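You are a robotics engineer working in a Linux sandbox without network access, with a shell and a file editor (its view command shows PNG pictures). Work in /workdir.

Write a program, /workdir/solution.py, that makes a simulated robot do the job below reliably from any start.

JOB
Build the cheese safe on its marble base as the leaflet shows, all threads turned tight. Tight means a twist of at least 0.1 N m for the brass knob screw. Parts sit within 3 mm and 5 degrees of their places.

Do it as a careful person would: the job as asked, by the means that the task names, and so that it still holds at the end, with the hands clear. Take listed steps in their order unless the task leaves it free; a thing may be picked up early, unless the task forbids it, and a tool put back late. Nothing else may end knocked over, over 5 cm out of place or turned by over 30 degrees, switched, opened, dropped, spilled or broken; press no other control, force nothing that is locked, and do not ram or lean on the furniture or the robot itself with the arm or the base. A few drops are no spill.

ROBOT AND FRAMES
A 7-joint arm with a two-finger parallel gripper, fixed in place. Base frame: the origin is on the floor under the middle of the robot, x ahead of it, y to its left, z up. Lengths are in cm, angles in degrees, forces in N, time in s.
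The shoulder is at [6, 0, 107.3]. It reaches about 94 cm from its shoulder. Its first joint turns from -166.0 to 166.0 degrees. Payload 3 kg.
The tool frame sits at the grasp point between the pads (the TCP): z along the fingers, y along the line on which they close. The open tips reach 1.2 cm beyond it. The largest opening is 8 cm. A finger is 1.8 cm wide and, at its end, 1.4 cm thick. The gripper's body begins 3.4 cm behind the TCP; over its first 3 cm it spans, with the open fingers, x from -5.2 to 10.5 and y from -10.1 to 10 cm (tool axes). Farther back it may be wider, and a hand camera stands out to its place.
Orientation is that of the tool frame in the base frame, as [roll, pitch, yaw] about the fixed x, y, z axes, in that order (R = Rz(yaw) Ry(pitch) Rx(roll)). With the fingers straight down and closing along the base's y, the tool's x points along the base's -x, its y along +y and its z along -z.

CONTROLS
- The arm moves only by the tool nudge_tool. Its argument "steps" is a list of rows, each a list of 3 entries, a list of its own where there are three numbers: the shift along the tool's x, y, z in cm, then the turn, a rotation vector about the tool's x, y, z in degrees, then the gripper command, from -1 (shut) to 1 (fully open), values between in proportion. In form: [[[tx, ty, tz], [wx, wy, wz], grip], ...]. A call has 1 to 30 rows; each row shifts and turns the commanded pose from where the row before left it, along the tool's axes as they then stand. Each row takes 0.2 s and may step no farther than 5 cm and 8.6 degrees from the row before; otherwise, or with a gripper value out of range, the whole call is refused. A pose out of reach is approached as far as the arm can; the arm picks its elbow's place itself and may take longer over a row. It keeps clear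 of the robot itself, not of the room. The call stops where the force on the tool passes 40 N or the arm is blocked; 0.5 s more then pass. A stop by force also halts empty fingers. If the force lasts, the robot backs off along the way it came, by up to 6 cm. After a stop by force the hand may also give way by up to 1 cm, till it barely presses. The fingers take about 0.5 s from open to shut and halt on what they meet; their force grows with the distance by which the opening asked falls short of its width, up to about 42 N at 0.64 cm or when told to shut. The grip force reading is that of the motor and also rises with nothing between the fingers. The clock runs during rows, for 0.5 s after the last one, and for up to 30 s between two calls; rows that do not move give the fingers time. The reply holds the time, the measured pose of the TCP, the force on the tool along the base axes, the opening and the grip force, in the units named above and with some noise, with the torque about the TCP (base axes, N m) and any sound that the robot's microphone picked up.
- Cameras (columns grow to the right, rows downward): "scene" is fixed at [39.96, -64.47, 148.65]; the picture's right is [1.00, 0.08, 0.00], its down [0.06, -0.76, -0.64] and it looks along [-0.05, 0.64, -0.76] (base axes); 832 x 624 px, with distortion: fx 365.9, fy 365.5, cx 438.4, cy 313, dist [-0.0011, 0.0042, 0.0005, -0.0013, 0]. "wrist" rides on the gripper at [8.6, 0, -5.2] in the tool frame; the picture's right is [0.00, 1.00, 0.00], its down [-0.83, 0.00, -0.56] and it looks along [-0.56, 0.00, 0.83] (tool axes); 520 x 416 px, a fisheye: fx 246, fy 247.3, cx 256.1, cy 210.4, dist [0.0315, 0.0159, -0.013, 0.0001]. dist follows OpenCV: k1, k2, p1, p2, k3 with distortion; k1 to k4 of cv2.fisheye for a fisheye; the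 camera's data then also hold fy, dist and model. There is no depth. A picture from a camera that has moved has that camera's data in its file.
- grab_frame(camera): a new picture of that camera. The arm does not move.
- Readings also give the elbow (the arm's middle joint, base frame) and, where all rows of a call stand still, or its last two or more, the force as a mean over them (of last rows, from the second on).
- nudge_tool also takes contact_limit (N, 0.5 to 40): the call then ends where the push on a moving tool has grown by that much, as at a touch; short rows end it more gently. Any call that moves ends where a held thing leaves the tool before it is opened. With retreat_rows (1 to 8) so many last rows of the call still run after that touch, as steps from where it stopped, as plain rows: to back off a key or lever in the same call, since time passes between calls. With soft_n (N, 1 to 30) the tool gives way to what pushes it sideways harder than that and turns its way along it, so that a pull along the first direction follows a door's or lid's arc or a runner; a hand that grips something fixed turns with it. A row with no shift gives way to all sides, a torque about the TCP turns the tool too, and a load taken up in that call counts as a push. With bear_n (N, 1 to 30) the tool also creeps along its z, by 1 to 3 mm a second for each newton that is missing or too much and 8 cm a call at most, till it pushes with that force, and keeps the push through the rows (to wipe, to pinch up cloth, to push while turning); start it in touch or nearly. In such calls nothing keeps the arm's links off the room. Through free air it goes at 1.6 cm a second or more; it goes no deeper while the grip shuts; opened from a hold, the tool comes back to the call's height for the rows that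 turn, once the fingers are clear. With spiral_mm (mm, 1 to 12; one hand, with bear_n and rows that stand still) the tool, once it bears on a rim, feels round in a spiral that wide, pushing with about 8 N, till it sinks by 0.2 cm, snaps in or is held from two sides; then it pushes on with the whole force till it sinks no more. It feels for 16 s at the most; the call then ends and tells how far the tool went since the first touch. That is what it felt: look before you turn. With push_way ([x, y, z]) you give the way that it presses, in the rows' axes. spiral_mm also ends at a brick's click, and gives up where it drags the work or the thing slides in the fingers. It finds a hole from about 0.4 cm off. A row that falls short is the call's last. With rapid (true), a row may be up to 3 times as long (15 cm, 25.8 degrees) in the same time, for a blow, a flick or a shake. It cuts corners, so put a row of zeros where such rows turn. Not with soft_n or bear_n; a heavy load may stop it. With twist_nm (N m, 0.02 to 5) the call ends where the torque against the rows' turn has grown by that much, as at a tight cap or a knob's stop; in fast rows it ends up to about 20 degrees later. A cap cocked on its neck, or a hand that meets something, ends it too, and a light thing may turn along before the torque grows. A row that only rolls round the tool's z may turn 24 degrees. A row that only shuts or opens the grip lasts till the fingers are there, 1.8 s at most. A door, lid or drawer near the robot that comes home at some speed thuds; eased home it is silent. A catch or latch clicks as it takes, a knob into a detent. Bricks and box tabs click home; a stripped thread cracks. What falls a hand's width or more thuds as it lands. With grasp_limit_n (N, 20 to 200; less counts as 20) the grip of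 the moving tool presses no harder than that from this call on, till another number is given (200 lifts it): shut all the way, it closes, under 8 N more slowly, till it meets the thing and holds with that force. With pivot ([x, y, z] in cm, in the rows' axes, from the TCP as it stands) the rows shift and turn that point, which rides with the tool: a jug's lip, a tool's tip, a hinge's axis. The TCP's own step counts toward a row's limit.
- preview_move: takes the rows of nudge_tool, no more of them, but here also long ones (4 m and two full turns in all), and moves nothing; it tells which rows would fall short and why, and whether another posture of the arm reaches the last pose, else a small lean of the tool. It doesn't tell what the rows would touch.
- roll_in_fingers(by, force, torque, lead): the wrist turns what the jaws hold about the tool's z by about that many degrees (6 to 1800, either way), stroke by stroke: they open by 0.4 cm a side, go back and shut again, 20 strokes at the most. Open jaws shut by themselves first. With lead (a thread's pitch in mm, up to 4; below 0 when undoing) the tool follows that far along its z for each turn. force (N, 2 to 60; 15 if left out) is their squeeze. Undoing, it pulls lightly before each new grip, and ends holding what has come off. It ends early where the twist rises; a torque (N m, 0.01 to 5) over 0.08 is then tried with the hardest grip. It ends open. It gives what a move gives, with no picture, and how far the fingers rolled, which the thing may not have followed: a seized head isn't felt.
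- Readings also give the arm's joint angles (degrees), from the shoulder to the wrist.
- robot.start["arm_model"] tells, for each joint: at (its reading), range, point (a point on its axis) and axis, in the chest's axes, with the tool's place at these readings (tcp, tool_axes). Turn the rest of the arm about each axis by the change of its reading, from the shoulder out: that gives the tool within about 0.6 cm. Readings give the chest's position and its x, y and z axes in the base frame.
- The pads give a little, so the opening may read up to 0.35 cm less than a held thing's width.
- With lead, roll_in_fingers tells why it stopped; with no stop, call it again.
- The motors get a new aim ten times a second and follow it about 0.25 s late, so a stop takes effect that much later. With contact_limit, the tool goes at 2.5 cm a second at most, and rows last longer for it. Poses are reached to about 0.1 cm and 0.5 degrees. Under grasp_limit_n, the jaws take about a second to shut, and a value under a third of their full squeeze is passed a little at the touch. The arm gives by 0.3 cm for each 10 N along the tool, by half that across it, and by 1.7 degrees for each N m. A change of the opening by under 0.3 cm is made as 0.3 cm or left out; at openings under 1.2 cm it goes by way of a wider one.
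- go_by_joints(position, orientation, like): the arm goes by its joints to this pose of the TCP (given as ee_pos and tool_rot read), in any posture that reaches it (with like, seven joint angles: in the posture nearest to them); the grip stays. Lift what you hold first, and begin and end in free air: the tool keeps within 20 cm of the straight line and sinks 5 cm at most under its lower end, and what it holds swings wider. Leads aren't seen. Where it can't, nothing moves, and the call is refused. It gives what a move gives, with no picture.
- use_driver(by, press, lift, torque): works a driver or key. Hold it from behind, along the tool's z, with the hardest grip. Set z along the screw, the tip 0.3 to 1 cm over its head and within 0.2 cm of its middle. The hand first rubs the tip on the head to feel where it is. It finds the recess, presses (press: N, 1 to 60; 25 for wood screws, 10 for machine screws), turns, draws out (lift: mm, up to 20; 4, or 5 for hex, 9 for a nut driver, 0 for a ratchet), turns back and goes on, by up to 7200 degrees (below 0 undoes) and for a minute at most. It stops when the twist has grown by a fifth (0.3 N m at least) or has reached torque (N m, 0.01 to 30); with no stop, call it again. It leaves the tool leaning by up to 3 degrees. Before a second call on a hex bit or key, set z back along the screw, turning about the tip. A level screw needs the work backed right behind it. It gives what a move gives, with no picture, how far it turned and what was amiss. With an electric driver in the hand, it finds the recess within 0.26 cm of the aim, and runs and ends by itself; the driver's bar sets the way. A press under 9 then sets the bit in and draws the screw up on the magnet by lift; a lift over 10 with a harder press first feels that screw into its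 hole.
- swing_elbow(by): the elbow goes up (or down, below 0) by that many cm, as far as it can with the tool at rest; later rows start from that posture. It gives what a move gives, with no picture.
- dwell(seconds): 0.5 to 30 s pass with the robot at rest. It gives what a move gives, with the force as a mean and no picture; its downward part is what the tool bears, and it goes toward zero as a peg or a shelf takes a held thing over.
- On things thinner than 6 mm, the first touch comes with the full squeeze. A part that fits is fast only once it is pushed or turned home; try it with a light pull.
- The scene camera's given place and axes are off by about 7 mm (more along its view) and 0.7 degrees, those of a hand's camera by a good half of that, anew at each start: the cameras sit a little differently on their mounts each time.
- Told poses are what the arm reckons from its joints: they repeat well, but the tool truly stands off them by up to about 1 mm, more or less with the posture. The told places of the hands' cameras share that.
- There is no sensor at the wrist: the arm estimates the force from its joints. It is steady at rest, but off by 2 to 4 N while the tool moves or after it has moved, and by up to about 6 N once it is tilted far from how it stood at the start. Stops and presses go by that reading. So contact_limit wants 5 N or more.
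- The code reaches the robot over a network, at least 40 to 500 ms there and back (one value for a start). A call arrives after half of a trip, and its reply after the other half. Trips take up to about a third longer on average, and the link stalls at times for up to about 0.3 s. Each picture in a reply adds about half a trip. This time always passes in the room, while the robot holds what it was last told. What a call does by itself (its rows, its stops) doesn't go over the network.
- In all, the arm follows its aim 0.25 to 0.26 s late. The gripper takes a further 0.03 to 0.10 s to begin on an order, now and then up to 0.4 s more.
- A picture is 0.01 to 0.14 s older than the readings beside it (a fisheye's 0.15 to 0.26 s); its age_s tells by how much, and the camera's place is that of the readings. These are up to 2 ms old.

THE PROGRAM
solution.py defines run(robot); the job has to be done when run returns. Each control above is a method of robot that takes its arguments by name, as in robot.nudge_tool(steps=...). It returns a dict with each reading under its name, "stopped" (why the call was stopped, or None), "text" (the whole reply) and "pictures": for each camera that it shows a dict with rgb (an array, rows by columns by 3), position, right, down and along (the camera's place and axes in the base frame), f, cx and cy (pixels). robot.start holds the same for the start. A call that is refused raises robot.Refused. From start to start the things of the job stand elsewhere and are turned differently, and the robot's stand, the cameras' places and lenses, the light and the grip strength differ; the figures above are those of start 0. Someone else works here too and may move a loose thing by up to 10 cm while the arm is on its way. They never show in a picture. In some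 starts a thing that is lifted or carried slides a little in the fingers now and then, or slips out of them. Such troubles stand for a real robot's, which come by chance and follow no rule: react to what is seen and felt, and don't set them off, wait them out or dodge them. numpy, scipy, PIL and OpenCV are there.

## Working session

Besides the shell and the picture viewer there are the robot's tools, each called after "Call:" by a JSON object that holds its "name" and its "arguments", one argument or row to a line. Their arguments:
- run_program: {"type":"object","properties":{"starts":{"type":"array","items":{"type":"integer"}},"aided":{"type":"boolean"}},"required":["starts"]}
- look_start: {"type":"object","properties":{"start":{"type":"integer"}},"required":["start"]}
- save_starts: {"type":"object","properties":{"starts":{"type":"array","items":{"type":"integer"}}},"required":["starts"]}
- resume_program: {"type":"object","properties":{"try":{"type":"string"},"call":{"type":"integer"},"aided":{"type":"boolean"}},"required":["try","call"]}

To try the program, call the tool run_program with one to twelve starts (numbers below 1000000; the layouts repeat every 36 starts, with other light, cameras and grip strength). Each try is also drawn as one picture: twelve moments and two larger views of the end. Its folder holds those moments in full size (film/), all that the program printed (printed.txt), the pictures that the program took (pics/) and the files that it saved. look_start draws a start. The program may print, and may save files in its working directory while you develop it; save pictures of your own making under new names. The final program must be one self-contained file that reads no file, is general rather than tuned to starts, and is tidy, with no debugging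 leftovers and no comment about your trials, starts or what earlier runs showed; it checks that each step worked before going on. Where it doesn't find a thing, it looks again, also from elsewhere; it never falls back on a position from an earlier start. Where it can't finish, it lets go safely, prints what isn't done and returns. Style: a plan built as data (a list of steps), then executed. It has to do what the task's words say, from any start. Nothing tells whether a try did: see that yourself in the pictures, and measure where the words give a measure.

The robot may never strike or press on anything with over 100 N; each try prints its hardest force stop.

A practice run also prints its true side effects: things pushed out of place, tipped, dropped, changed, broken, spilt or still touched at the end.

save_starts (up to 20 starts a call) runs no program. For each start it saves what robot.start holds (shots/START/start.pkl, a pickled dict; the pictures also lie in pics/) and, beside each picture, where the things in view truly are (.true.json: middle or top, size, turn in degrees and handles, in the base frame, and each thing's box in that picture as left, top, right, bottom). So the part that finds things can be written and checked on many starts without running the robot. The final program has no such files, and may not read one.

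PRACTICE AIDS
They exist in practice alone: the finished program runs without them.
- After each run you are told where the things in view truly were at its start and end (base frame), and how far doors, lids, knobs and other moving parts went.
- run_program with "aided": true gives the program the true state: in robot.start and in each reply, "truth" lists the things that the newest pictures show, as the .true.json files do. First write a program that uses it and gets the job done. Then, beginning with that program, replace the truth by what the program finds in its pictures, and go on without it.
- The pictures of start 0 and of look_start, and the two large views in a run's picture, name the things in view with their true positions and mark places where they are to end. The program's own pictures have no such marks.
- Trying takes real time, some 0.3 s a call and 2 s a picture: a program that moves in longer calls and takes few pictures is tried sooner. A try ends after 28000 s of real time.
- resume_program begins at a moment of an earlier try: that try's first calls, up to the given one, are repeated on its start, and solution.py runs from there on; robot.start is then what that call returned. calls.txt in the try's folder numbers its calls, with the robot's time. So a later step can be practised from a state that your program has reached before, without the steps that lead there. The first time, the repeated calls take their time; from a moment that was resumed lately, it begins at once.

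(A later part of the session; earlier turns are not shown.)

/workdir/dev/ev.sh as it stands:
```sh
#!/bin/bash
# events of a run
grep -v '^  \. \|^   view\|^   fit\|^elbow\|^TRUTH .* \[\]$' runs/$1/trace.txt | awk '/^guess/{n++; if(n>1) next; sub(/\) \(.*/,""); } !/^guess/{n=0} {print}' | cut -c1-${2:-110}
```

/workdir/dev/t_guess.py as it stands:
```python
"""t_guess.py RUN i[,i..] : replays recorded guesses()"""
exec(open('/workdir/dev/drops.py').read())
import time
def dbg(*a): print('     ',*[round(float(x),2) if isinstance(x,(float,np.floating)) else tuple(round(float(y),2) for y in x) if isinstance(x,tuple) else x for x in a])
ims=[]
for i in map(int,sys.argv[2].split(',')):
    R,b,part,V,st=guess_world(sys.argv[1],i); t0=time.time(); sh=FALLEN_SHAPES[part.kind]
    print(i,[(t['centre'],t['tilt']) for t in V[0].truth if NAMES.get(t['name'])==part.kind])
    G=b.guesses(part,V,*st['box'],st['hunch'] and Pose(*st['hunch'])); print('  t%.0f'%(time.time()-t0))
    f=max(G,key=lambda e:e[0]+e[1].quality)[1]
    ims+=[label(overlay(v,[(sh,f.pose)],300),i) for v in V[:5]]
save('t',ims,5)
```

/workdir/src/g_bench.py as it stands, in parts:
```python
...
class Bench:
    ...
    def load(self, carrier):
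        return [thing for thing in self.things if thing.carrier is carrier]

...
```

Call:
{"name": "run_program", "arguments": {
  "starts": [23,24,26,27,30,31],
  "aided": true
}}

```text
start 23: the program ran to its end; ended at 1960 s after 697 calls; force stops 0; side effects: none; picture: runs/057_start23/film.png
truly, at the start (base frame, cm): marble base middle [41.1, 56.9, 82.1], turned -45.0 degrees; beech spacer sleeve middle [62.9, 34.8, 76.1], turned 28.0 degrees; round cheese shelf middle [17.4, 60.8, 75.1], turned -50.0 degrees; grooved post middle [1.8, 70.4, 80.8], turned -37.0 degrees; grooved post middle [6.6, 66.9, 80.8], turned -37.0 degrees; grooved post middle [10.2, 71.7, 80.8], turned -37.0 degrees; grooved post middle [5.4, 75.3, 80.8], turned -37.0 degrees; gauze panel middle [54.6, 43.7, 79.7], turned -52.0 degrees; gauze panel middle [57.8, 46.1, 79.7], turned -52.0 degrees; gauze panel middle [60.9, 48.6, 79.7], turned -52.0 degrees; gauze panel middle [64.0, 51.1, 79.7], turned -52.0 degrees; green safe roof middle [29.2, 81.7, 75.4], turned 109.0 degrees; white china knob middle [56.7, 21.7, 75.0], turned -166.0 degrees; brass knob screw middle [67.3, 26.8, 78.0], turned -27.0 degrees; post holder middle [6.0, 71.1, 75.1], turned -37.0 degrees
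truly, at the end (base frame, cm): marble base middle [41.1, 56.9, 82.1], turned -45.0 degrees; beech spacer sleeve middle [41.1, 56.9, 78.3], turned 117.0 degrees; round cheese shelf middle [41.1, 56.9, 81.5], turned -89.0 degrees; grooved post middle [31.3, 56.9, 80.8], turned -45.0 degrees; grooved post middle [41.1, 47.0, 80.8], turned 45.0 degrees; grooved post middle [51.0, 56.9, 80.8], turned 135.0 degrees; gauze panel middle [36.2, 51.9, 81.1], turned -45.0 degrees; gauze panel middle [46.1, 52.0, 81.1], turned -135.0 degrees; gauze panel middle [46.1, 61.9, 81.1], turned -45.0 degrees; green safe roof middle [41.2, 56.9, 87.6], turned -45.0 degrees; white china knob middle [41.2, 56.9, 90.0], turned -123.0 degrees; brass knob screw middle [41.1, 56.9, 90.5], turned -40.0 degrees; cross screwdriver middle [69.9, 31.7, 84.8], turned -146.0 degrees; screwdriver holder middle [68.5, 29.4, 76.2], turned -26.0 degrees; panel holder middle [59.3, 47.4, 75.3], turned -52.0 degrees
slide the sleeve over the rod: it slipped out of the fingers (forced)
slide in panel 3: it slipped out of the fingers (forced)
run the screw into the knob: the screw does not go in
run the screw into the knob: the screw does not go in
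The cheese safe is built.

start 24: the program crashed; ended at 3060 s after 977 calls; force stops 0; side effects: none; picture: runs/057_start24/film.png
truly, at the start (base frame, cm): marble base middle [55.3, 47.2, 82.1], turned 131.0 degrees; beech spacer sleeve middle [81.8, 23.6, 76.1], turned -119.0 degrees; round cheese shelf middle [36.0, 60.6, 75.1], turned -48.0 degrees; grooved post middle [17.8, 66.2, 80.8], turned -50.0 degrees; grooved post middle [21.7, 61.6, 80.8], turned -50.0 degrees; grooved post middle [26.3, 65.5, 80.8], turned -50.0 degrees; grooved post middle [22.4, 70.1, 80.8], turned -50.0 degrees; gauze panel middle [64.6, 28.0, 79.7], turned -42.0 degrees; gauze panel middle [67.3, 31.0, 79.7], turned -42.0 degrees; gauze panel middle [70.0, 33.9, 79.7], turned -42.0 degrees; gauze panel middle [72.7, 36.9, 79.7], turned -42.0 degrees; green safe roof middle [47.9, 72.3, 75.4], turned -45.0 degrees; white china knob middle [54.4, 27.2, 75.0], turned 38.0 degrees; cross screwdriver middle [72.9, 15.4, 84.8], turned -156.0 degrees; screwdriver holder middle [70.5, 14.1, 76.2], turned -62.0 degrees
truly, at the end (base frame, cm): marble base middle [55.3, 47.2, 82.1], turned 131.0 degrees; round cheese shelf middle [55.3, 47.3, 81.5], turned -31.0 degrees; grooved post middle [45.6, 47.8, 80.8], turned -49.0 degrees; grooved post middle [56.2, 56.8, 80.8], turned -139.0 degrees; grooved post middle [54.8, 37.2, 80.8], turned 41.0 degrees; grooved post middle [65.4, 46.3, 80.8], turned 131.0 degrees; gauze panel middle [50.9, 52.3, 81.2], turned 40.0 degrees; gauze panel middle [50.2, 42.5, 81.3], turned 131.0 degrees; gauze panel middle [60.1, 41.8, 81.2], turned 41.0 degrees; gauze panel middle [60.8, 51.5, 81.4], turned 131.0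 degrees; green safe roof middle [52.5, 61.8, 82.0], turned -139.0 degrees; white china knob middle [54.4, 27.2, 75.0], turned 38.0 degrees; cross screwdriver middle [72.9, 15.4, 84.8], turned -156.0 degrees; panel holder middle [68.7, 32.4, 75.3], turned -42.0 degrees; screwdriver holder middle [70.5, 14.1, 76.2], turned -62.0 degrees
slide in panel 2: it slipped out of the fingers (forced)
slide in panel 2: the panel was not found again
slide in panel 2: the panel was not found again
slide in panel 2: the panel was not found again
slide in panel 2: the panel was not found again
slide in panel 2: the panel was not found again
slide in panel 3: it slipped out of the fingers
put on the roof: it slipped out of the fingers (forced)
put on the roof: the base was not found again
put on the roof: the base was not found again
too many troubles

start 26: the program ran to its end; ended at 1463 s after 509 calls; force stops 0; side effects: none; picture: runs/057_start26/film.png
truly, at the start (base frame, cm): marble base middle [48.9, 49.2, 82.1], turned -59.0 degrees; beech spacer sleeve middle [39.4, 32.6, 76.1], turned -124.0 degrees; round cheese shelf middle [28.1, 55.5, 75.1], turned 48.0 degrees; grooved post middle [12.5, 65.6, 80.8], turned -55.0 degrees; grooved post middle [15.9, 60.7, 80.8], turned -55.0 degrees; grooved post middle [20.8, 64.2, 80.8], turned -55.0 degrees; grooved post middle [17.4, 69.1, 80.8], turned -55.0 degrees; gauze panel middle [58.4, 28.8, 79.7], turned -45.0 degrees; gauze panel middle [61.2, 31.6, 79.7], turned -45.0 degrees; gauze panel middle [64.1, 34.4, 79.7], turned -45.0 degrees; gauze panel middle [66.9, 37.3, 79.7], turned -45.0 degrees; green safe roof middle [33.9, 78.7, 75.4], turned -82.0 degrees; white china knob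 middle [66.6, 7.5, 75.0], turned -163.0 degrees; brass knob screw middle [71.1, 22.0, 78.0], turned -46.0 degrees; post holder middle [16.7, 64.9, 75.1], turned -55.0 degrees
truly, at the end (base frame, cm): marble base middle [48.9, 49.2, 82.1], turned -59.0 degrees; beech spacer sleeve middle [49.0, 49.3, 78.3], turned -123.0 degrees; round cheese shelf middle [49.0, 49.2, 81.5], turned 8.0 degrees; grooved post middle [46.6, 39.6, 80.8], turned 31.0 degrees; grooved post middle [39.3, 51.6, 80.8], turned -59.0 degrees; grooved post middle [58.6, 46.9, 80.8], turned 121.0 degrees; gauze panel middle [42.9, 45.6, 81.1], turned 121.0 degrees; gauze panel middle [52.6, 43.3, 81.1], turned 32.0 degrees; gauze panel middle [54.9, 52.9, 81.1], turned 121.0 degrees; green safe roof middle [49.0, 49.2, 87.6], turned 121.0 degrees; white china knob middle [49.0, 49.2, 90.0], turned -132.0 degrees; brass knob screw middle [48.9, 49.2, 90.5], turned -18.0 degrees; cross screwdriver middle [75.1, 26.3, 84.8], turned -125.0 degrees; screwdriver holder middle [73.2, 24.1, 76.2], turned -46.0 degrees; panel holder middle [62.8, 33.2, 75.3], turned -46.0 degrees
slide in panel 3: it slipped out of the fingers (forced)
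The cheese safe is built.

start 27: the program ran to its end; ended at 3083 s after 992 calls; force stops 0; side effects: none; picture: runs/057_start27/film.png
truly, at the start (base frame, cm): marble base middle [38.1, 36.2, 82.1], turned -133.0 degrees; beech spacer sleeve middle [41.9, 18.1, 76.1], turned 88.0 degrees; round cheese shelf middle [21.2, 45.5, 75.1], turned -39.0 degrees; grooved post middle [4.0, 60.1, 80.8], turned -65.0 degrees; grooved post middle [6.5, 54.6, 80.8], turned -65.0 degrees; grooved post middle [11.9, 57.1, 80.8], turned -65.0 degrees; grooved post middle [9.4, 62.6, 80.8], turned -65.0 degrees; gauze panel middle [52.3, 24.1, 79.7], turned -45.0 degrees; gauze panel middle [55.1, 26.9, 79.7], turned -45.0 degrees; gauze panel middle [58.0, 29.7, 79.7], turned -45.0 degrees; gauze panel middle [60.8, 32.5, 79.7], turned -45.0 degrees; green safe roof middle [29.4, 66.3, 75.4], turned 118.0 degrees; white china knob middle [26.5, 25.9, 75.0], turned 128.0 degrees; brass knob screw middle [59.5, 8.6, 78.0], turned -15.0 degrees; post holder middle [7.9, 58.6, 75.1], turned -65.0 degrees
truly, at the end (base frame, cm): marble base middle [38.1, 36.2, 82.1], turned -133.0 degrees; beech spacer sleeve middle [38.1, 36.1, 78.3], turned 104.0 degrees; round cheese shelf middle [38.1, 36.2, 81.5], turned -49.0 degrees; grooved post middle [38.4, 26.3, 80.8], turned 47.0 degrees; grooved post middle [37.8, 46.1, 80.8], turned -134.0 degrees; grooved post middle [28.2, 35.8, 80.8], turned -43.0 degrees; grooved post middle [48.0, 36.5, 80.8], turned 136.0 degrees; gauze panel middle [33.0, 41.0, 81.1], turned 47.0 degrees; gauze panel middle [33.3, 31.1, 81.1], turned 137.0 degrees; gauze panel middle [43.2, 31.3, 81.1], turned 47.0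 degrees; gauze panel middle [42.9, 41.3, 81.1], turned 137.0 degrees; green safe roof middle [38.1, 36.2, 87.6], turned 136.0 degrees; brass knob screw middle [59.5, 8.6, 78.0], turned -15.0 degrees; cross screwdriver middle [60.9, 14.2, 84.8], turned -109.0 degrees; screwdriver holder middle [60.2, 11.5, 76.2], turned -15.0 degrees
slide in panel 2: it slipped out of the fingers (forced)
put on the knob: it slipped out of the fingers (forced)
put on the knob: the knob was not found again
put on the knob: the knob was not found again
put on the knob: the knob was not found again
put on the knob: the knob was not found again
put on the knob: the knob was not found again
put on the knob: the knob was not found again
put on the knob: the knob was not found again
Not done: put on the knob; bring the screwdriver within reach; run the screw into the knob; tighten the screw; put the screwdriver back; push its block back.

start 30: the program ran to its end; ended at 1663 s after 602 calls; force stops 0; side effects: none; picture: runs/057_start30/film.png
truly, at the start (base frame, cm): marble base middle [37.5, 51.8, 82.1], turned -51.0 degrees; beech spacer sleeve middle [45.1, 37.9, 76.1], turned 50.0 degrees; round cheese shelf middle [18.5, 58.2, 75.1], turned -45.0 degrees; grooved post middle [2.9, 65.0, 80.8], turned -34.0 degrees; grooved post middle [7.8, 61.6, 80.8], turned -34.0 degrees; grooved post middle [11.2, 66.5, 80.8], turned -34.0 degrees; grooved post middle [6.3, 69.9, 80.8], turned -34.0 degrees; gauze panel middle [57.3, 40.2, 79.7], turned -37.0 degrees; gauze panel middle [59.7, 43.4, 79.7], turned -37.0 degrees; gauze panel middle [62.1, 46.6, 79.7], turned -37.0 degrees; gauze panel middle [64.5, 49.8, 79.7], turned -37.0 degrees; green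 safe roof middle [24.3, 81.1, 75.4], turned -175.0 degrees; white china knob middle [39.9, 33.9, 75.0], turned 104.0 degrees; brass knob screw middle [50.4, 25.4, 78.0], turned -74.0 degrees; post holder middle [7.1, 65.8, 75.1], turned -34.0 degrees; cross screwdriver middle [56.0, 27.1, 84.8], turned -168.0 degrees
truly, at the end (base frame, cm): marble base middle [37.5, 51.8, 82.1], turned -51.0 degrees; round cheese shelf middle [37.5, 51.7, 81.5], turned -96.0 degrees; grooved post middle [36.4, 41.9, 80.8], turned 39.0 degrees; grooved post middle [47.3, 50.7, 80.8], turned 129.0 degrees; gauze panel middle [41.9, 46.4, 81.1], turned 39.0 degrees; gauze panel middle [42.9, 56.2, 81.1], turned 129.0 degrees; green safe roof middle [37.5, 51.8, 87.6], turned 129.0 degrees; white china knob middle [37.5, 51.7, 90.0], turned 81.0 degrees; brass knob screw middle [37.5, 51.8, 90.5], turned -149.0 degrees; cross screwdriver middle [55.8, 27.1, 84.8], turned -169.0 degrees; screwdriver holder middle [53.1, 26.2, 76.2], turned -74.0 degrees; panel holder middle [60.9, 45.0, 75.3], turned -37.0 degrees
slide the shelf over the rod: it slipped out of the fingers (forced)
slide in panel 2: it slipped out of the fingers
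slide in panel 2: the panel was not found again
tighten the screw: the arm was stopped (stopped in row 5: the force on the tool changed by as much as was asked; the commanded pose now lies on the row's line, as far along as the tool got)
The cheese safe is built.

start 31: the program ran to its end; ended at 1136 s after 501 calls; force stops 0; side effects: none; picture: runs/057_start31/film.png
truly, at the start (base frame, cm): marble base middle [49.5, 43.1, 82.1], turned -50.0 degrees; beech spacer sleeve middle [49.7, 18.0, 76.1], turned -61.0 degrees; round cheese shelf middle [28.4, 47.6, 75.1], turned -46.0 degrees; grooved post middle [9.8, 57.7, 80.8], turned -39.0 degrees; grooved post middle [14.5, 53.9, 80.8], turned -39.0 degrees; grooved post middle [18.3, 58.6, 80.8], turned -39.0 degrees; grooved post middle [13.6, 62.4, 80.8], turned -39.0 degrees; gauze panel middle [59.1, 23.6, 79.7], turned -52.0 degrees; gauze panel middle [62.2, 26.1, 79.7], turned -52.0 degrees; gauze panel middle [65.3, 28.6, 79.7], turned -52.0 degrees; gauze panel middle [68.5, 31.0, 79.7], turned -52.0 degrees; green safe roof middle [37.1, 73.6, 75.4], turned 146.0 degrees; white china knob middle [66.5, -1.9, 75.0], turned -23.0 degrees; brass knob screw middle [77.0, 19.3, 78.0], turned -76.0 degrees; panel holder middle [63.8, 27.3, 75.3], turned -52.0 degrees; cross screwdriver middle [82.6, 20.8, 84.8], turned -170.0 degrees
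truly, at the end (base frame, cm): marble base middle [49.5, 43.1, 82.1], turned -50.0 degrees; beech spacer sleeve middle [49.4, 43.1, 78.3], turned -38.0 degrees; round cheese shelf middle [49.5, 43.1, 81.5], turned -59.0 degrees; grooved post middle [39.6, 44.0, 80.8], turned -50.0 degrees; grooved post middle [50.4, 52.9, 80.8], turned -140.0 degrees; grooved post middle [48.5, 33.2, 80.8], turned 40.0 degrees; grooved post middle [59.3, 42.2, 80.8], turned 130.0 degrees; gauze panel middle [45.0, 48.4, 81.1], turned 40.0 degrees; gauze panel middle [44.1, 38.6, 81.1], turned 129.0 degrees; gauze panel middle [53.9, 37.7, 81.1], turned -140.0 degrees; gauze panel middle [80.8, -0.2, 78.9], turned 105.0 degrees; green safe roof middle [37.1, 73.6, 75.4], turned 146.0 degrees; white china knob middle [66.5, -1.9, 75.0], turned -23.0 degrees; brass knob screw middle [77.0, 19.3, 78.0], turned -76.0 degrees; cross screwdriver middle [82.6, 20.8, 84.8], turned -170.0 degrees; screwdriver holder middle [79.9, 20.0, 76.2], turned -76.0 degrees
slide the sleeve over the rod: it slipped out of the fingers (forced)
slide in panel 3: it slipped out of the fingers (forced)
slide in panel 4: the panel does not go in
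slide in panel 4: the panel does not go in
slide in panel 4: the arm was stopped (stopped in row 5: the force on the tool changed by as much as was asked; the commanded pose now lies on the row's line, as far along as the tool got)
slide in panel 4: the arm was stopped (stopped in row 6: the force on the tool changed by as much as was asked; the commanded pose now lies on the row's line, as far along as the tool got)
slide in panel 4: the arm was stopped (stopped in row 6: the force on the tool changed by as much as was asked; the commanded pose now lies on the row's line, as far along as the tool got)
slide in panel 4: the arm was stopped (stopped in row 6: the force on the tool changed by as much as was asked; the commanded pose now lies on the row's line, as far along as the tool got)
slide in panel 4: the arm was stopped (stopped in row 6: the force on the tool changed by as much as was asked; the commanded pose now lies on the row's line, as far along as the tool got)
slide in panel 4: the arm was stopped (stopped in row 6: the force on the tool changed by as much as was asked; the commanded pose now lies on the row's line, as far along as the tool got)
Not done: slide in panel 4; put on the roof; put on the knob; bring the screwdriver within reach; run the screw into the knob; tighten the screw; put the screwdriver back; push its block back.
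```

```bash
cd /workdir; for s in 24; do dev/ev.sh 057_start$s 135 | awk '/STEP slide in panel 2/{p=1} p' | grep -v "^width\|^WILL" | head -90; done
```

```text
STEP slide in panel 2 call 208 cpu 51
grasp panel yaw 180.0 tilt 0.0 (0.98, 0.0, 0.0) [0.  0.  9.8] to base 0.0
FORCED DROP panel [66.76 31.35 79.65]
TROUBLE slide in panel 2 it slipped out of the fingers (forced)
TRACE panel [66.76 31.36 74.35]
TRUTH panel [([66.7, 31.3, 81.5], -36.0, 0)]
guess panel (0.3, 0.48) 557 [66.72 31.33 81.59] 179.89 (0.1, 0.48, 0.48
TRUTH panel [([66.7, 31.3, 81.5], -36.0, 0)]
guess panel (0.32, 0.49) 556 [66.72 31.36 81.59] 179.83 (0.25, 0.49, 0.48, 0.48
TRUTH panel [([66.7, 31.3, 81.5], -36.0, 0)]
guess panel (0.3, 0.49) 556 [66.71 31.36 81.6 ] 179.91 (0.26, 0.49, 0.48, 0.49
TRUTH panel [([66.7, 31.3, 81.5], -36.0, 0)]
guess panel (0.3, 0.46) 554 [66.72 31.36 81.59] 179.78 (0.13, 0.46, 0.46, 0.1
TRUTH panel [([66.7, 31.3, 81.5], -36.0, 0)]
guess panel (0.33, 0.49) 557 [66.73 31.34 81.59] 179.9 (0.1, 0.49, 0.21
TRUTH panel [([66.7, 31.3, 81.5], -36.0, 0)]
guess panel (0.3, 0.47) 554 [66.71 31.35 81.58] 179.74 (0.09, 0.47, 0.16, 0.16
TRUTH panel [([66.7, 31.3, 81.5], -36.0, 0)]
guess panel (0.27, 0.18) 438 [65.6  32.3  80.63] 89.96 (0.05, 0.17, 0.18, 0.01
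TRUTH panel [([66.7, 31.3, 81.5], -36.0, 0)]
guess panel (0.25, 0.44) 552 [66.7  31.37 81.6 ] 179.76 (0.07, 0.21, 0.44, 0.03
TRUTH panel [([66.7, 31.3, 81.5], -36.0, 0)]
TROUBLE slide in panel 2 the panel was not found again
TRACE panel [66.76 31.36 74.35]
TRUTH panel [([66.7, 31.3, 81.5], -36.0, 0)]
guess panel (0.31, 0.5) 557 [66.72 31.32 81.57] 179.84 (0.13, 0.5, 0.5
TRUTH panel [([66.7, 31.3, 81.5], -36.0, 0)]
guess panel (0.37, 0.47) 510 [66.69 31.35 81.58] 0.01 (0.1, 0.47, 0.47, 0.47
TRUTH panel [([66.7, 31.3, 81.5], -36.0, 0)]
guess panel (0.37, 0.49) 507 [66.69 31.33 81.57] 179.93 (0.09, 0.48, 0.48, 0.49
TRUTH panel [([66.7, 31.3, 81.5], -36.0, 0)]
guess panel (0.3, 0.45) 562 [66.72 31.37 81.62] 0.29 (0.12, 0.19, 0.45, 0.09
TRUTH panel [([66.7, 31.3, 81.5], -36.0, 0)]
guess panel (0.33, 0.5) 557 [66.72 31.32 81.57] 179.86 (0.1, 0.5, 0.5
TRUTH panel [([66.7, 31.3, 81.5], -36.0, 0)]
guess panel (0.19, -0.17) 0 [52.6  73.34 74.58] 87.95 (0.08, 0.12, 0.12, -0.17
TRUTH panel [([66.7, 31.3, 81.5], -36.0, 0)]
guess panel (0.33, 0.47) 534 [66.69 31.34 81.58] 179.8 (0.1, 0.47, 0.47, 0.23
TRUTH panel [([66.7, 31.3, 81.5], -36.0, 0)]
guess panel (0.34, 0.44) 540 [66.67 31.35 81.58] 179.77 (0.21, 0.44, 0.44, 0.02
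TRUTH panel [([66.7, 31.3, 81.5], -36.0, 0)]
TROUBLE slide in panel 2 the panel was not found again
TRACE panel [66.76 31.36 74.35]
TRUTH panel [([66.7, 31.3, 81.5], -36.0, 0)]
guess panel (0.3, 0.45) 557 [66.73 31.3  81.62] 179.73 (0.09, 0.45, 0.45
TRUTH panel [([66.7, 31.3, 81.5], -36.0, 0)]
guess panel (0.36, 0.47) 547 [66.72 31.36 81.58] 0.32 (0.22, 0.46, 0.47, 0.46
TRUTH panel [([66.7, 31.3, 81.5], -36.0, 0)]
guess panel (0.34, 0.47) 517 [66.7  31.35 81.6 ] 0.11 (0.15, 0.47, 0.47, 0.47
TRUTH panel [([66.7, 31.3, 81.5], -36.0, 0)]
guess panel (0.31, 0.42) 522 [66.71 31.35 81.6 ] 179.75 (0.18, 0.42, 0.41, 0.04
TRUTH panel [([66.7, 31.3, 81.5], -36.0, 0)]
guess panel (0.32, 0.45) 557 [66.73 31.3  81.62] 0.28 (0.08, 0.25, 0.45
TRUTH panel [([66.7, 31.3, 81.5], -36.0, 0)]
guess panel (0.17, -0.17) 0 [52.62 73.31 74.67] 86.8 (0.07, 0.12, 0.08, -0.17
TRUTH panel [([66.7, 31.3, 81.5], -36.0, 0)]
guess panel (0.32, 0.45) 553 [66.73 31.34 81.61] 179.78 (0.06, 0.45, 0.44, 0.14
TRUTH panel [([66.7, 31.3, 81.5], -36.0, 0)]
guess panel (0.27, 0.47) 535 [66.72 31.35 81.61] 0.24 (0.13, 0.19, 0.47, 0.13
TRUTH panel [([66.7, 31.3, 81.5], -36.0, 0)]
TROUBLE slide in panel 2 the panel was not found again
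TRACE panel [66.76 31.36 74.35]
TRUTH panel [([66.7, 31.3, 81.5], -36.0, 0)]
guess panel (0.34, 0.48) 557 [66.73 31.32 81.61] 179.68 (0.13, 0.48, 0.48
TRUTH panel [([66.7, 31.3, 81.5], -36.0, 0)]
guess panel (0.39, 0.47) 542 [66.72 31.36 81.58] 179.65 (0.11, 0.32, 0.47, 0.47
TRUTH panel [([66.7, 31.3, 81.5], -36.0, 0)]
guess panel (0.32, 0.47) 544 [66.69 31.36 81.62] 179.89 (0.17, 0.47, 0.47, -0.08
TRUTH panel [([66.7, 31.3, 81.5], -36.0, 0)]
guess panel (0.31, 0.43) 551 [66.7  31.36 81.6 ] 0.2 (0.09, 0.07, 0.43, 0.19
TRUTH panel [([66.7, 31.3, 81.5], -36.0, 0)]
guess panel (0.33, 0.47) 557 [66.72 31.32 81.61] 179.72 (0.1, 0.47, 0.47
TRUTH panel [([66.7, 31.3, 81.5], -36.0, 0)]
guess panel (0.4, 0.46) 542 [66.72 31.35 81.61] 179.7 (0.1, 0.46, 0.46, 0.46
TRUTH panel [([66.7, 31.3, 81.5], -36.0, 0)]
guess panel (0.39, 0.46) 528 [66.7  31.36 81.6 ] 179.84 (0.08, 0.21, 0.45, 0.46
TRUTH panel [([66.7, 31.3, 81.5], -36.0, 0)]
guess panel (0.29, 0.23) 564 [64.59 29.46 81.13] 88.15 (0.1, 0.23, 0.19, 0.14
TRUTH panel [([66.7, 31.3, 81.5], -36.0, 0)]
TROUBLE slide in panel 2 the panel was not found again
TRACE panel [66.76 31.36 74.35]
TRUTH panel [([66.7, 31.3, 81.5], -36.0, 0)]
guess panel (0.33, 0.46) 557 [66.73 31.32 81.61] 0.39 (0.23, 0.21, 0.46
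TRUTH panel [([66.7, 31.3, 81.5], -36.0, 0)]
guess panel (0.34, 0.47) 525 [66.71 31.35 81.59] 179.88 (0.04, 0.19, 0.46, 0.47
TRUTH panel [([66.7, 31.3, 81.5], -36.0, 0)]
guess panel (0.3, 0.46) 564 [66.7  31.34 81.57] 179.87 (0.16, 0.46, 0.45, 0.18
TRUTH panel [([66.7, 31.3, 81.5], -36.0, 0)]
guess panel (0.33, 0.46) 542 [66.7  31.36 81.6 ] 179.93 (0.08, 0.46, 0.45, 0.11
TRUTH panel [([66.7, 31.3, 81.5], -36.0, 0)]
```

```bash
cd /workdir; python3 dev/t_guess.py 057_start24 1 | cut -c1-120;  dev/ev.sh 057_start24 125 | awk '/STEP slide in panel 3/{p=1} p' | grep -v "^width\|^WILL\|^TRUTH panel\|^stuck" | head -40
```

```text
1 [([50.8, 52.5, 81.1], 0), ([66.7, 31.3, 81.5], 0), ([70.0, 33.9, 79.7], 0), ([72.7, 36.9, 79.7], 0)]
      guess panel (0.32, 0.49) 556 [66.7   31.371 81.595] 179.84 (0.19, 0.49, 0.48, 0.48) (90.0, 180.0, 0.0, 180.0)
  t7
STEP slide in panel 3 call 829 cpu 867
grasp panel yaw 180.0 tilt 0.0 (1.0, 0.0, 0.0) [0.  0.  9.8] to base 0.0
TROUBLE slide in panel 3 it slipped out of the fingers
grasp panel yaw 180.0 tilt 0.0 (1.0, 0.0, 0.0) [0.  0.  9.8] to base 0.0
down panel [0. 0. 0.] 1.4 -0.09
STEP slide in panel 4 call 867 cpu 869
grasp panel yaw 180.0 tilt 0.0 (0.98, 0.0, 0.0) [0.  0.  9.8] to base 0.0
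down panel [0. 0. 0.] 1.6 -0.12
STEP put on the roof call 889 cpu 871
grasp roof yaw 170.0 tilt 20.0 (1.0, 20.0, 0.0) [0.   0.   2.76] to base 0.0
FORCED DROP roof [49.22 56.11 93.07]
TROUBLE put on the roof it slipped out of the fingers (forced)
find again base
find base []
find base []
TROUBLE put on the roof the base was not found again
find again base
find base []
find base []
TROUBLE put on the roof the base was not found again
END cpu 896
```

View /workdir/view/t.png

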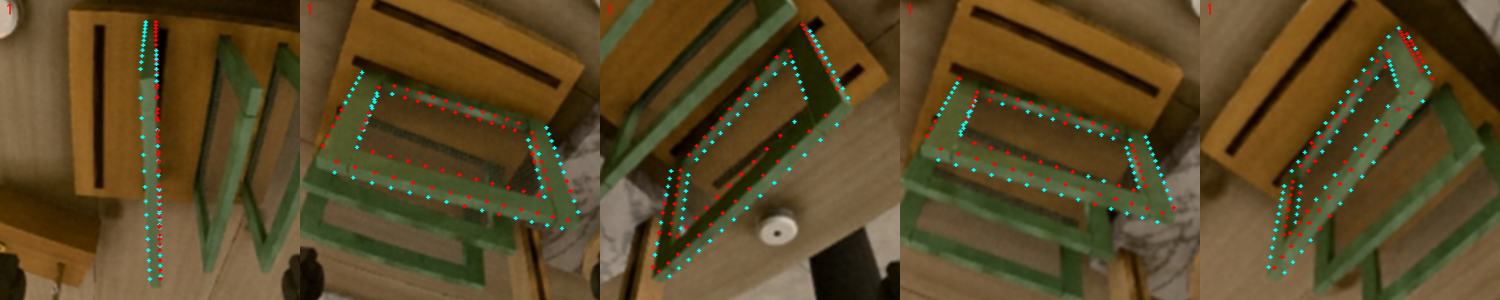

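```bash
cd /workdir; dev/ev.sh 057_start27 125 | awk '/STEP put on the knob/{p=1} p' | grep -v "^width\|^WILL\|^stuck" | head -14; python3 - <<'E'
import pickle
r=pickle.load(open('/workdir/runs/057_start27/rec.pkl','rb'))
for i,v in enumerate(r['views']):
    for t in v['truth']:
        if t['name']=='white china knob' and v['call']>480: print(i,v['call'],t['centre'],t['tilt']); break
E
echo; dev/ev.sh 057_start31 125 | awk '/STEP slide in panel 3/{p=1} p' | grep -v "^width\|^WILL" | head -60 | awk '/^stuck/{n++; if(n>3) next} !/^stuck/{n=0} {print}'
```

```text
STEP put on the knob call 332 cpu 59
grasp knob yaw 50.0 tilt 10.0 (1.0, 10.0, 0.0) [0.  0.  1.6] to base 0.0
FORCED DROP knob [30.31 29.34 90.36]
TROUBLE put on the knob it slipped out of the fingers (forced)
TRACE knob [30.31 29.34 74.31]
TRUTH knob [([11.9, 10.9, 6.2], 133.0, 90)]
guess knob (0.35, 0.22) 362 [43.86  7.6  75.72] 101.65 (0.16, 0.16, 0.19, 0.22, 0.18
TRUTH knob [([11.9, 10.9, 6.2], 133.0, 90)]
guess knob (0.18, 0.22) 448 [15.73 33.38 72.9 ] 103.85 (0.17, 0.15, 0.21, 0.15, 0.22, -0.01
TRUTH knob [([11.9, 10.9, 6.2], 133.0, 90)]
guess knob (0.23, 0.25) 304 [46.09  3.79 75.36] 81.08 (0.16, 0.17, 0.15, 0.25, 0.25, 0.13
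TRUTH knob [([11.9, 10.9, 6.2], 133.0, 90)]
guess knob (0.19, 0.21) 423 [15.4  33.46 73.04] 123.08 (0.17, 0.17, 0.2, 0.21, 0.21, 0.15
TRUTH knob [([11.9, 10.9, 6.2], 133.0, 90)]
148 481 [11.9, 10.9, 6.2] 90
149 484 [11.9, 10.9, 6.2] 90
150 486 [11.9, 10.9, 6.2] 90
151 488 [11.9, 10.9, 6.2] 90
152 490 [11.9, 10.9, 6.2] 90
153 492 [11.9, 10.9, 6.2] 90
154 494 [11.9, 10.9, 6.2] 90
155 496 [11.9, 10.9, 6.2] 90
156 498 [11.9, 10.9, 6.2] 90
157 500 [11.9, 10.9, 6.2] 90
158 502 [11.9, 10.9, 6.2] 90
159 504 [11.9, 10.9, 6.2] 90
160 506 [11.9, 10.9, 6.2] 90
161 508 [11.9, 10.9, 6.2] 90
162 511 [11.9, 10.9, 6.2] 90
163 513 [11.9, 10.9, 6.2] 90
164 516 [11.9, 10.9, 6.2] 90
165 519 [11.9, 10.9, 6.2] 90
166 521 [11.9, 10.9, 6.2] 90
167 523 [11.9, 10.9, 6.2] 90
168 526 [11.9, 10.9, 6.2] 90
169 528 [11.9, 10.9, 6.2] 90
170 530 [11.9, 10.9, 6.2] 90
171 537 [11.9, 10.9, 6.2] 90
172 539 [11.9, 10.9, 6.2] 90
173 541 [11.9, 10.9, 6.2] 90
174 544 [11.9, 10.9, 6.2] 90
175 546 [11.9, 10.9, 6.2] 90
176 548 [11.9, 10.9, 6.2] 90
177 550 [11.9, 10.9, 6.2] 90
178 552 [11.9, 10.9, 6.2] 90
179 555 [11.9, 10.9, 6.2] 90
180 557 [11.9, 10.9, 6.2] 90
181 559 [11.9, 10.9, 6.2] 90
182 562 [11.9, 10.9, 6.2] 90
183 564 [11.9, 10.9, 6.2] 90
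184 566 [11.9, 10.9, 6.2] 90
185 569 [11.9, 10.9, 6.2] 90
186 571 [11.9, 10.9, 6.2] 90
187 573 [11.9, 10.9, 6.2] 90
188 576 [11.9, 10.9, 6.2] 90
189 578 [11.9, 10.9, 6.2] 90
190 580 [11.9, 10.9, 6.2] 90
191 582 [11.9, 10.9, 6.2] 90
192 584 [11.9, 10.9, 6.2] 90
193 586 [11.9, 10.9, 6.2] 90
194 588 [11.9, 10.9, 6.2] 90
195 590 [11.9, 10.9, 6.2] 90
196 592 [11.9, 10.9, 6.2] 90
197 594 [11.9, 10.9, 6.2] 90
198 596 [11.9, 10.9, 6.2] 90
199 598 [11.9, 10.9, 6.2] 90
200 600 [11.9, 10.9, 6.2] 90
201 603 [11.9, 10.9, 6.2] 90
202 605 [11.9, 10.9, 6.2] 90
203 608 [11.9, 10.9, 6.2] 90
204 611 [11.9, 10.9, 6.2] 90
205 613 [11.9, 10.9, 6.2] 90
206 615 [11.9, 10.9, 6.2] 90
207 618 [11.9, 10.9, 6.2] 90
208 620 [11.9, 10.9, 6.2] 90
209 622 [11.9, 10.9, 6.2] 90
210 629 [11.9, 10.9, 6.2] 90
211 631 [11.9, 10.9, 6.2] 90
212 633 [11.9, 10.9, 6.2] 90
213 636 [11.9, 10.9, 6.2] 90
214 638 [11.9, 10.9, 6.2] 90
215 640 [11.9, 10.9, 6.2] 90
216 642 [11.9, 10.9, 6.2] 90
217 644 [11.9, 10.9, 6.2] 90
218 647 [11.9, 10.9, 6.2] 90
219 649 [11.9, 10.9, 6.2] 90
220 651 [11.9, 10.9, 6.2] 90
221 655 [11.9, 10.9, 6.2] 90
222 657 [11.9, 10.9, 6.2] 90
223 659 [11.9, 10.9, 6.2] 90
224 663 [11.9, 10.9, 6.2] 90
225 665 [11.9, 10.9, 6.2] 90
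226 668 [11.9, 10.9, 6.2] 90
227 671 [11.9, 10.9, 6.2] 90
228 673 [11.9, 10.9, 6.2] 90
229 675 [11.9, 10.9, 6.2] 90
230 677 [11.9, 10.9, 6.2] 90
231 679 [11.9, 10.9, 6.2] 90
232 681 [11.9, 10.9, 6.2] 90
233 683 [11.9, 10.9, 6.2] 90
234 685 [11.9, 10.9, 6.2] 90
235 687 [11.9, 10.9, 6.2] 90
236 689 [11.9, 10.9, 6.2] 90
237 691 [11.9, 10.9, 6.2] 90
238 693 [11.9, 10.9, 6.2] 90
239 695 [11.9, 10.9, 6.2] 90
240 697 [11.9, 10.9, 6.2] 90
241 699 [11.9, 10.9, 6.2] 90
242 701 [11.9, 10.9, 6.2] 90
243 704 [11.9, 10.9, 6.2] 90
244 706 [11.9, 10.9, 6.2] 90
245 708 [11.9, 10.9, 6.2] 90
246 716 [11.9, 10.9, 6.2] 90
247 718 [11.9, 10.9, 6.2] 90
248 720 [11.9, 10.9, 6.2] 90
249 722 [11.9, 10.9, 6.2] 90
250 724 [11.9, 10.9, 6.2] 90
251 726 [11.9, 10.9, 6.2] 90
252 728 [11.9, 10.9, 6.2] 90
253 730 [11.9, 10.9, 6.2] 90
254 733 [11.9, 10.9, 6.2] 90
255 735 [11.9, 10.9, 6.2] 90
256 737 [11.9, 10.9, 6.2] 90
257 740 [11.9, 10.9, 6.2] 90
258 742 [11.9, 10.9, 6.2] 90
259 744 [11.9, 10.9, 6.2] 90
260 748 [11.9, 10.9, 6.2] 90
261 750 [11.9, 10.9, 6.2] 90
262 752 [11.9, 10.9, 6.2] 90
263 755 [11.9, 10.9, 6.2] 90
264 757 [11.9, 10.9, 6.2] 90
265 759 [11.9, 10.9, 6.2] 90
266 761 [11.9, 10.9, 6.2] 90
267 763 [11.9, 10.9, 6.2] 90
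268 765 [11.9, 10.9, 6.2] 90
269 767 [11.9, 10.9, 6.2] 90
270 769 [11.9, 10.9, 6.2] 90
271 771 [11.9, 10.9, 6.2] 90
272 774 [11.9, 10.9, 6.2] 90
273 776 [11.9, 10.9, 6.2] 90
274 778 [11.9, 10.9, 6.2] 90
275 780 [11.9, 10.9, 6.2] 90
276 783 [11.9, 10.9, 6.2] 90
277 785 [11.9, 10.9, 6.2] 90
278 788 [11.9, 10.9, 6.2] 90
279 793 [11.9, 10.9, 6.2] 90
280 796 [11.9, 10.9, 6.2] 90
281 799 [11.9, 10.9, 6.2] 90
282 807 [11.9, 10.9, 6.2] 90
283 809 [11.9, 10.9, 6.2] 90
284 811 [11.9, 10.9, 6.2] 90
285 813 [11.9, 10.9, 6.2] 90
286 815 [11.9, 10.9, 6.2] 90
287 817 [11.9, 10.9, 6.2] 90
288 819 [11.9, 10.9, 6.2] 90
289 821 [11.9, 10.9, 6.2] 90
290 825 [11.9, 10.9, 6.2] 90
291 828 [11.9, 10.9, 6.2] 90
292 831 [11.9, 10.9, 6.2] 90
293 834 [11.9, 10.9, 6.2] 90
294 836 [11.9, 10.9, 6.2] 90
295 838 [11.9, 10.9, 6.2] 90
296 841 [11.9, 10.9, 6.2] 90
297 843 [11.9, 10.9, 6.2] 90
298 845 [11.9, 10.9, 6.2] 90
299 848 [11.9, 10.9, 6.2] 90
300 850 [11.9, 10.9, 6.2] 90
301 852 [11.9, 10.9, 6.2] 90
302 854 [11.9, 10.9, 6.2] 90
303 856 [11.9, 10.9, 6.2] 90
304 858 [11.9, 10.9, 6.2] 90
305 860 [11.9, 10.9, 6.2] 90
306 862 [11.9, 10.9, 6.2] 90
307 864 [11.9, 10.9, 6.2] 90
308 867 [11.9, 10.9, 6.2] 90
309 869 [11.9, 10.9, 6.2] 90
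310 871 [11.9, 10.9, 6.2] 90
311 873 [11.9, 10.9, 6.2] 90
312 875 [11.9, 10.9, 6.2] 90
313 877 [11.9, 10.9, 6.2] 90
314 879 [11.9, 10.9, 6.2] 90
315 884 [11.9, 10.9, 6.2] 90
316 887 [11.9, 10.9, 6.2] 90
317 890 [11.9, 10.9, 6.2] 90
318 898 [11.9, 10.9, 6.2] 90
319 900 [11.9, 10.9, 6.2] 90
320 902 [11.9, 10.9, 6.2] 90
321 904 [11.9, 10.9, 6.2] 90
322 906 [11.9, 10.9, 6.2] 90
323 908 [11.9, 10.9, 6.2] 90
324 910 [11.9, 10.9, 6.2] 90
325 912 [11.9, 10.9, 6.2] 90
326 915 [11.9, 10.9, 6.2] 90
327 917 [11.9, 10.9, 6.2] 90
328 919 [11.9, 10.9, 6.2] 90
329 922 [11.9, 10.9, 6.2] 90
330 924 [11.9, 10.9, 6.2] 90
331 926 [11.9, 10.9, 6.2] 90
332 929 [11.9, 10.9, 6.2] 90
333 931 [11.9, 10.9, 6.2] 90
334 933 [11.9, 10.9, 6.2] 90
335 936 [11.9, 10.9, 6.2] 90
336 938 [11.9, 10.9, 6.2] 90
337 940 [11.9, 10.9, 6.2] 90
338 942 [11.9, 10.9, 6.2] 90
339 944 [11.9, 10.9, 6.2] 90
340 946 [11.9, 10.9, 6.2] 90
341 948 [11.9, 10.9, 6.2] 90
342 950 [11.9, 10.9, 6.2] 90
343 952 [11.9, 10.9, 6.2] 90
344 954 [11.9, 10.9, 6.2] 90
345 957 [11.9, 10.9, 6.2] 90
346 959 [11.9, 10.9, 6.2] 90
347 961 [11.9, 10.9, 6.2] 90
348 964 [11.9, 10.9, 6.2] 90
349 966 [11.9, 10.9, 6.2] 90
350 969 [11.9, 10.9, 6.2] 90
351 974 [11.9, 10.9, 6.2] 90
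352 977 [11.9, 10.9, 6.2] 90
353 980 [11.9, 10.9, 6.2] 90
354 984 [11.9, 10.9, 6.2] 90
355 987 [11.9, 10.9, 6.2] 90
356 990 [11.9, 10.9, 6.2] 90

STEP slide in panel 3 call 267 cpu 72
grasp panel yaw 180.0 tilt 0.0 (1.0, 0.0, 0.0) [0.  0.  9.8] to base 0.0
FORCED DROP panel [58.37 34.21 89.77]
TROUBLE slide in panel 3 it slipped out of the fingers (forced)
TRACE panel [58.37 34.21 74.34]
TRUTH panel [([54.7, 37.2, 81.4], 22.0, 39)]
guess panel (0.4, 0.62) 595 [54.74 37.23 81.48] 39.46 (0.14, 0.2, 0.62
TRUTH panel [([54.7, 37.2, 81.4], 22.0, 39)]
grasp panel yaw 180.0 tilt 20.0 (0.35, 37.65, 39.51) [4.2 0.  9.2] to base 0.0
down panel [0. 0. 0.] 0.6 -0.0
STEP slide in panel 4 call 324 cpu 104
grasp panel yaw 180.0 tilt 0.0 (0.98, 0.0, 0.0) [0.  0.  9.8] to base 0.0
stuck panel [0. 0. 0.] [ 0.04 -0.01 -0.09]
stuck panel [0. 0. 0.] [ 0.   -0.01  0.  ]
stuck panel [0.  0.1 0. ] [0.01 0.18 0.08]
TROUBLE slide in panel 4 the panel does not go in
stuck panel [0. 0. 0.] [ 0.08  0.12 -0.19]
stuck panel [0.  0.1 0. ] [ 0.01  0.19 -0.09]
stuck panel [ 0.  -0.1  0. ] [-0.   -0.07 -0.2 ]
down panel [ 0.  -0.2  0. ] 1.7 7.74
down panel [0.2 0.  0. ] 2.5 6.7
down panel [-0.2  0.   0. ] 2.5 5.89
TROUBLE slide in panel 4 the panel does not go in
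TROUBLE slide in panel 4 the arm was stopped (stopped in row 5: the force on the tool changed by as much as was asked; the co
TROUBLE slide in panel 4 the arm was stopped (stopped in row 6: the force on the tool changed by as much as was asked; the co
TROUBLE slide in panel 4 the arm was stopped (stopped in row 6: the force on the tool changed by as much as was asked; the co
TROUBLE slide in panel 4 the arm was stopped (stopped in row 6: the force on the tool changed by as much as was asked; the co
TROUBLE slide in panel 4 the arm was stopped (stopped in row 6: the force on the tool changed by as much as was asked; the co
TROUBLE slide in panel 4 the arm was stopped (stopped in row 6: the force on the tool changed by as much as was asked; the co
STEP take the hand away call 496 cpu 117
END cpu 117
```

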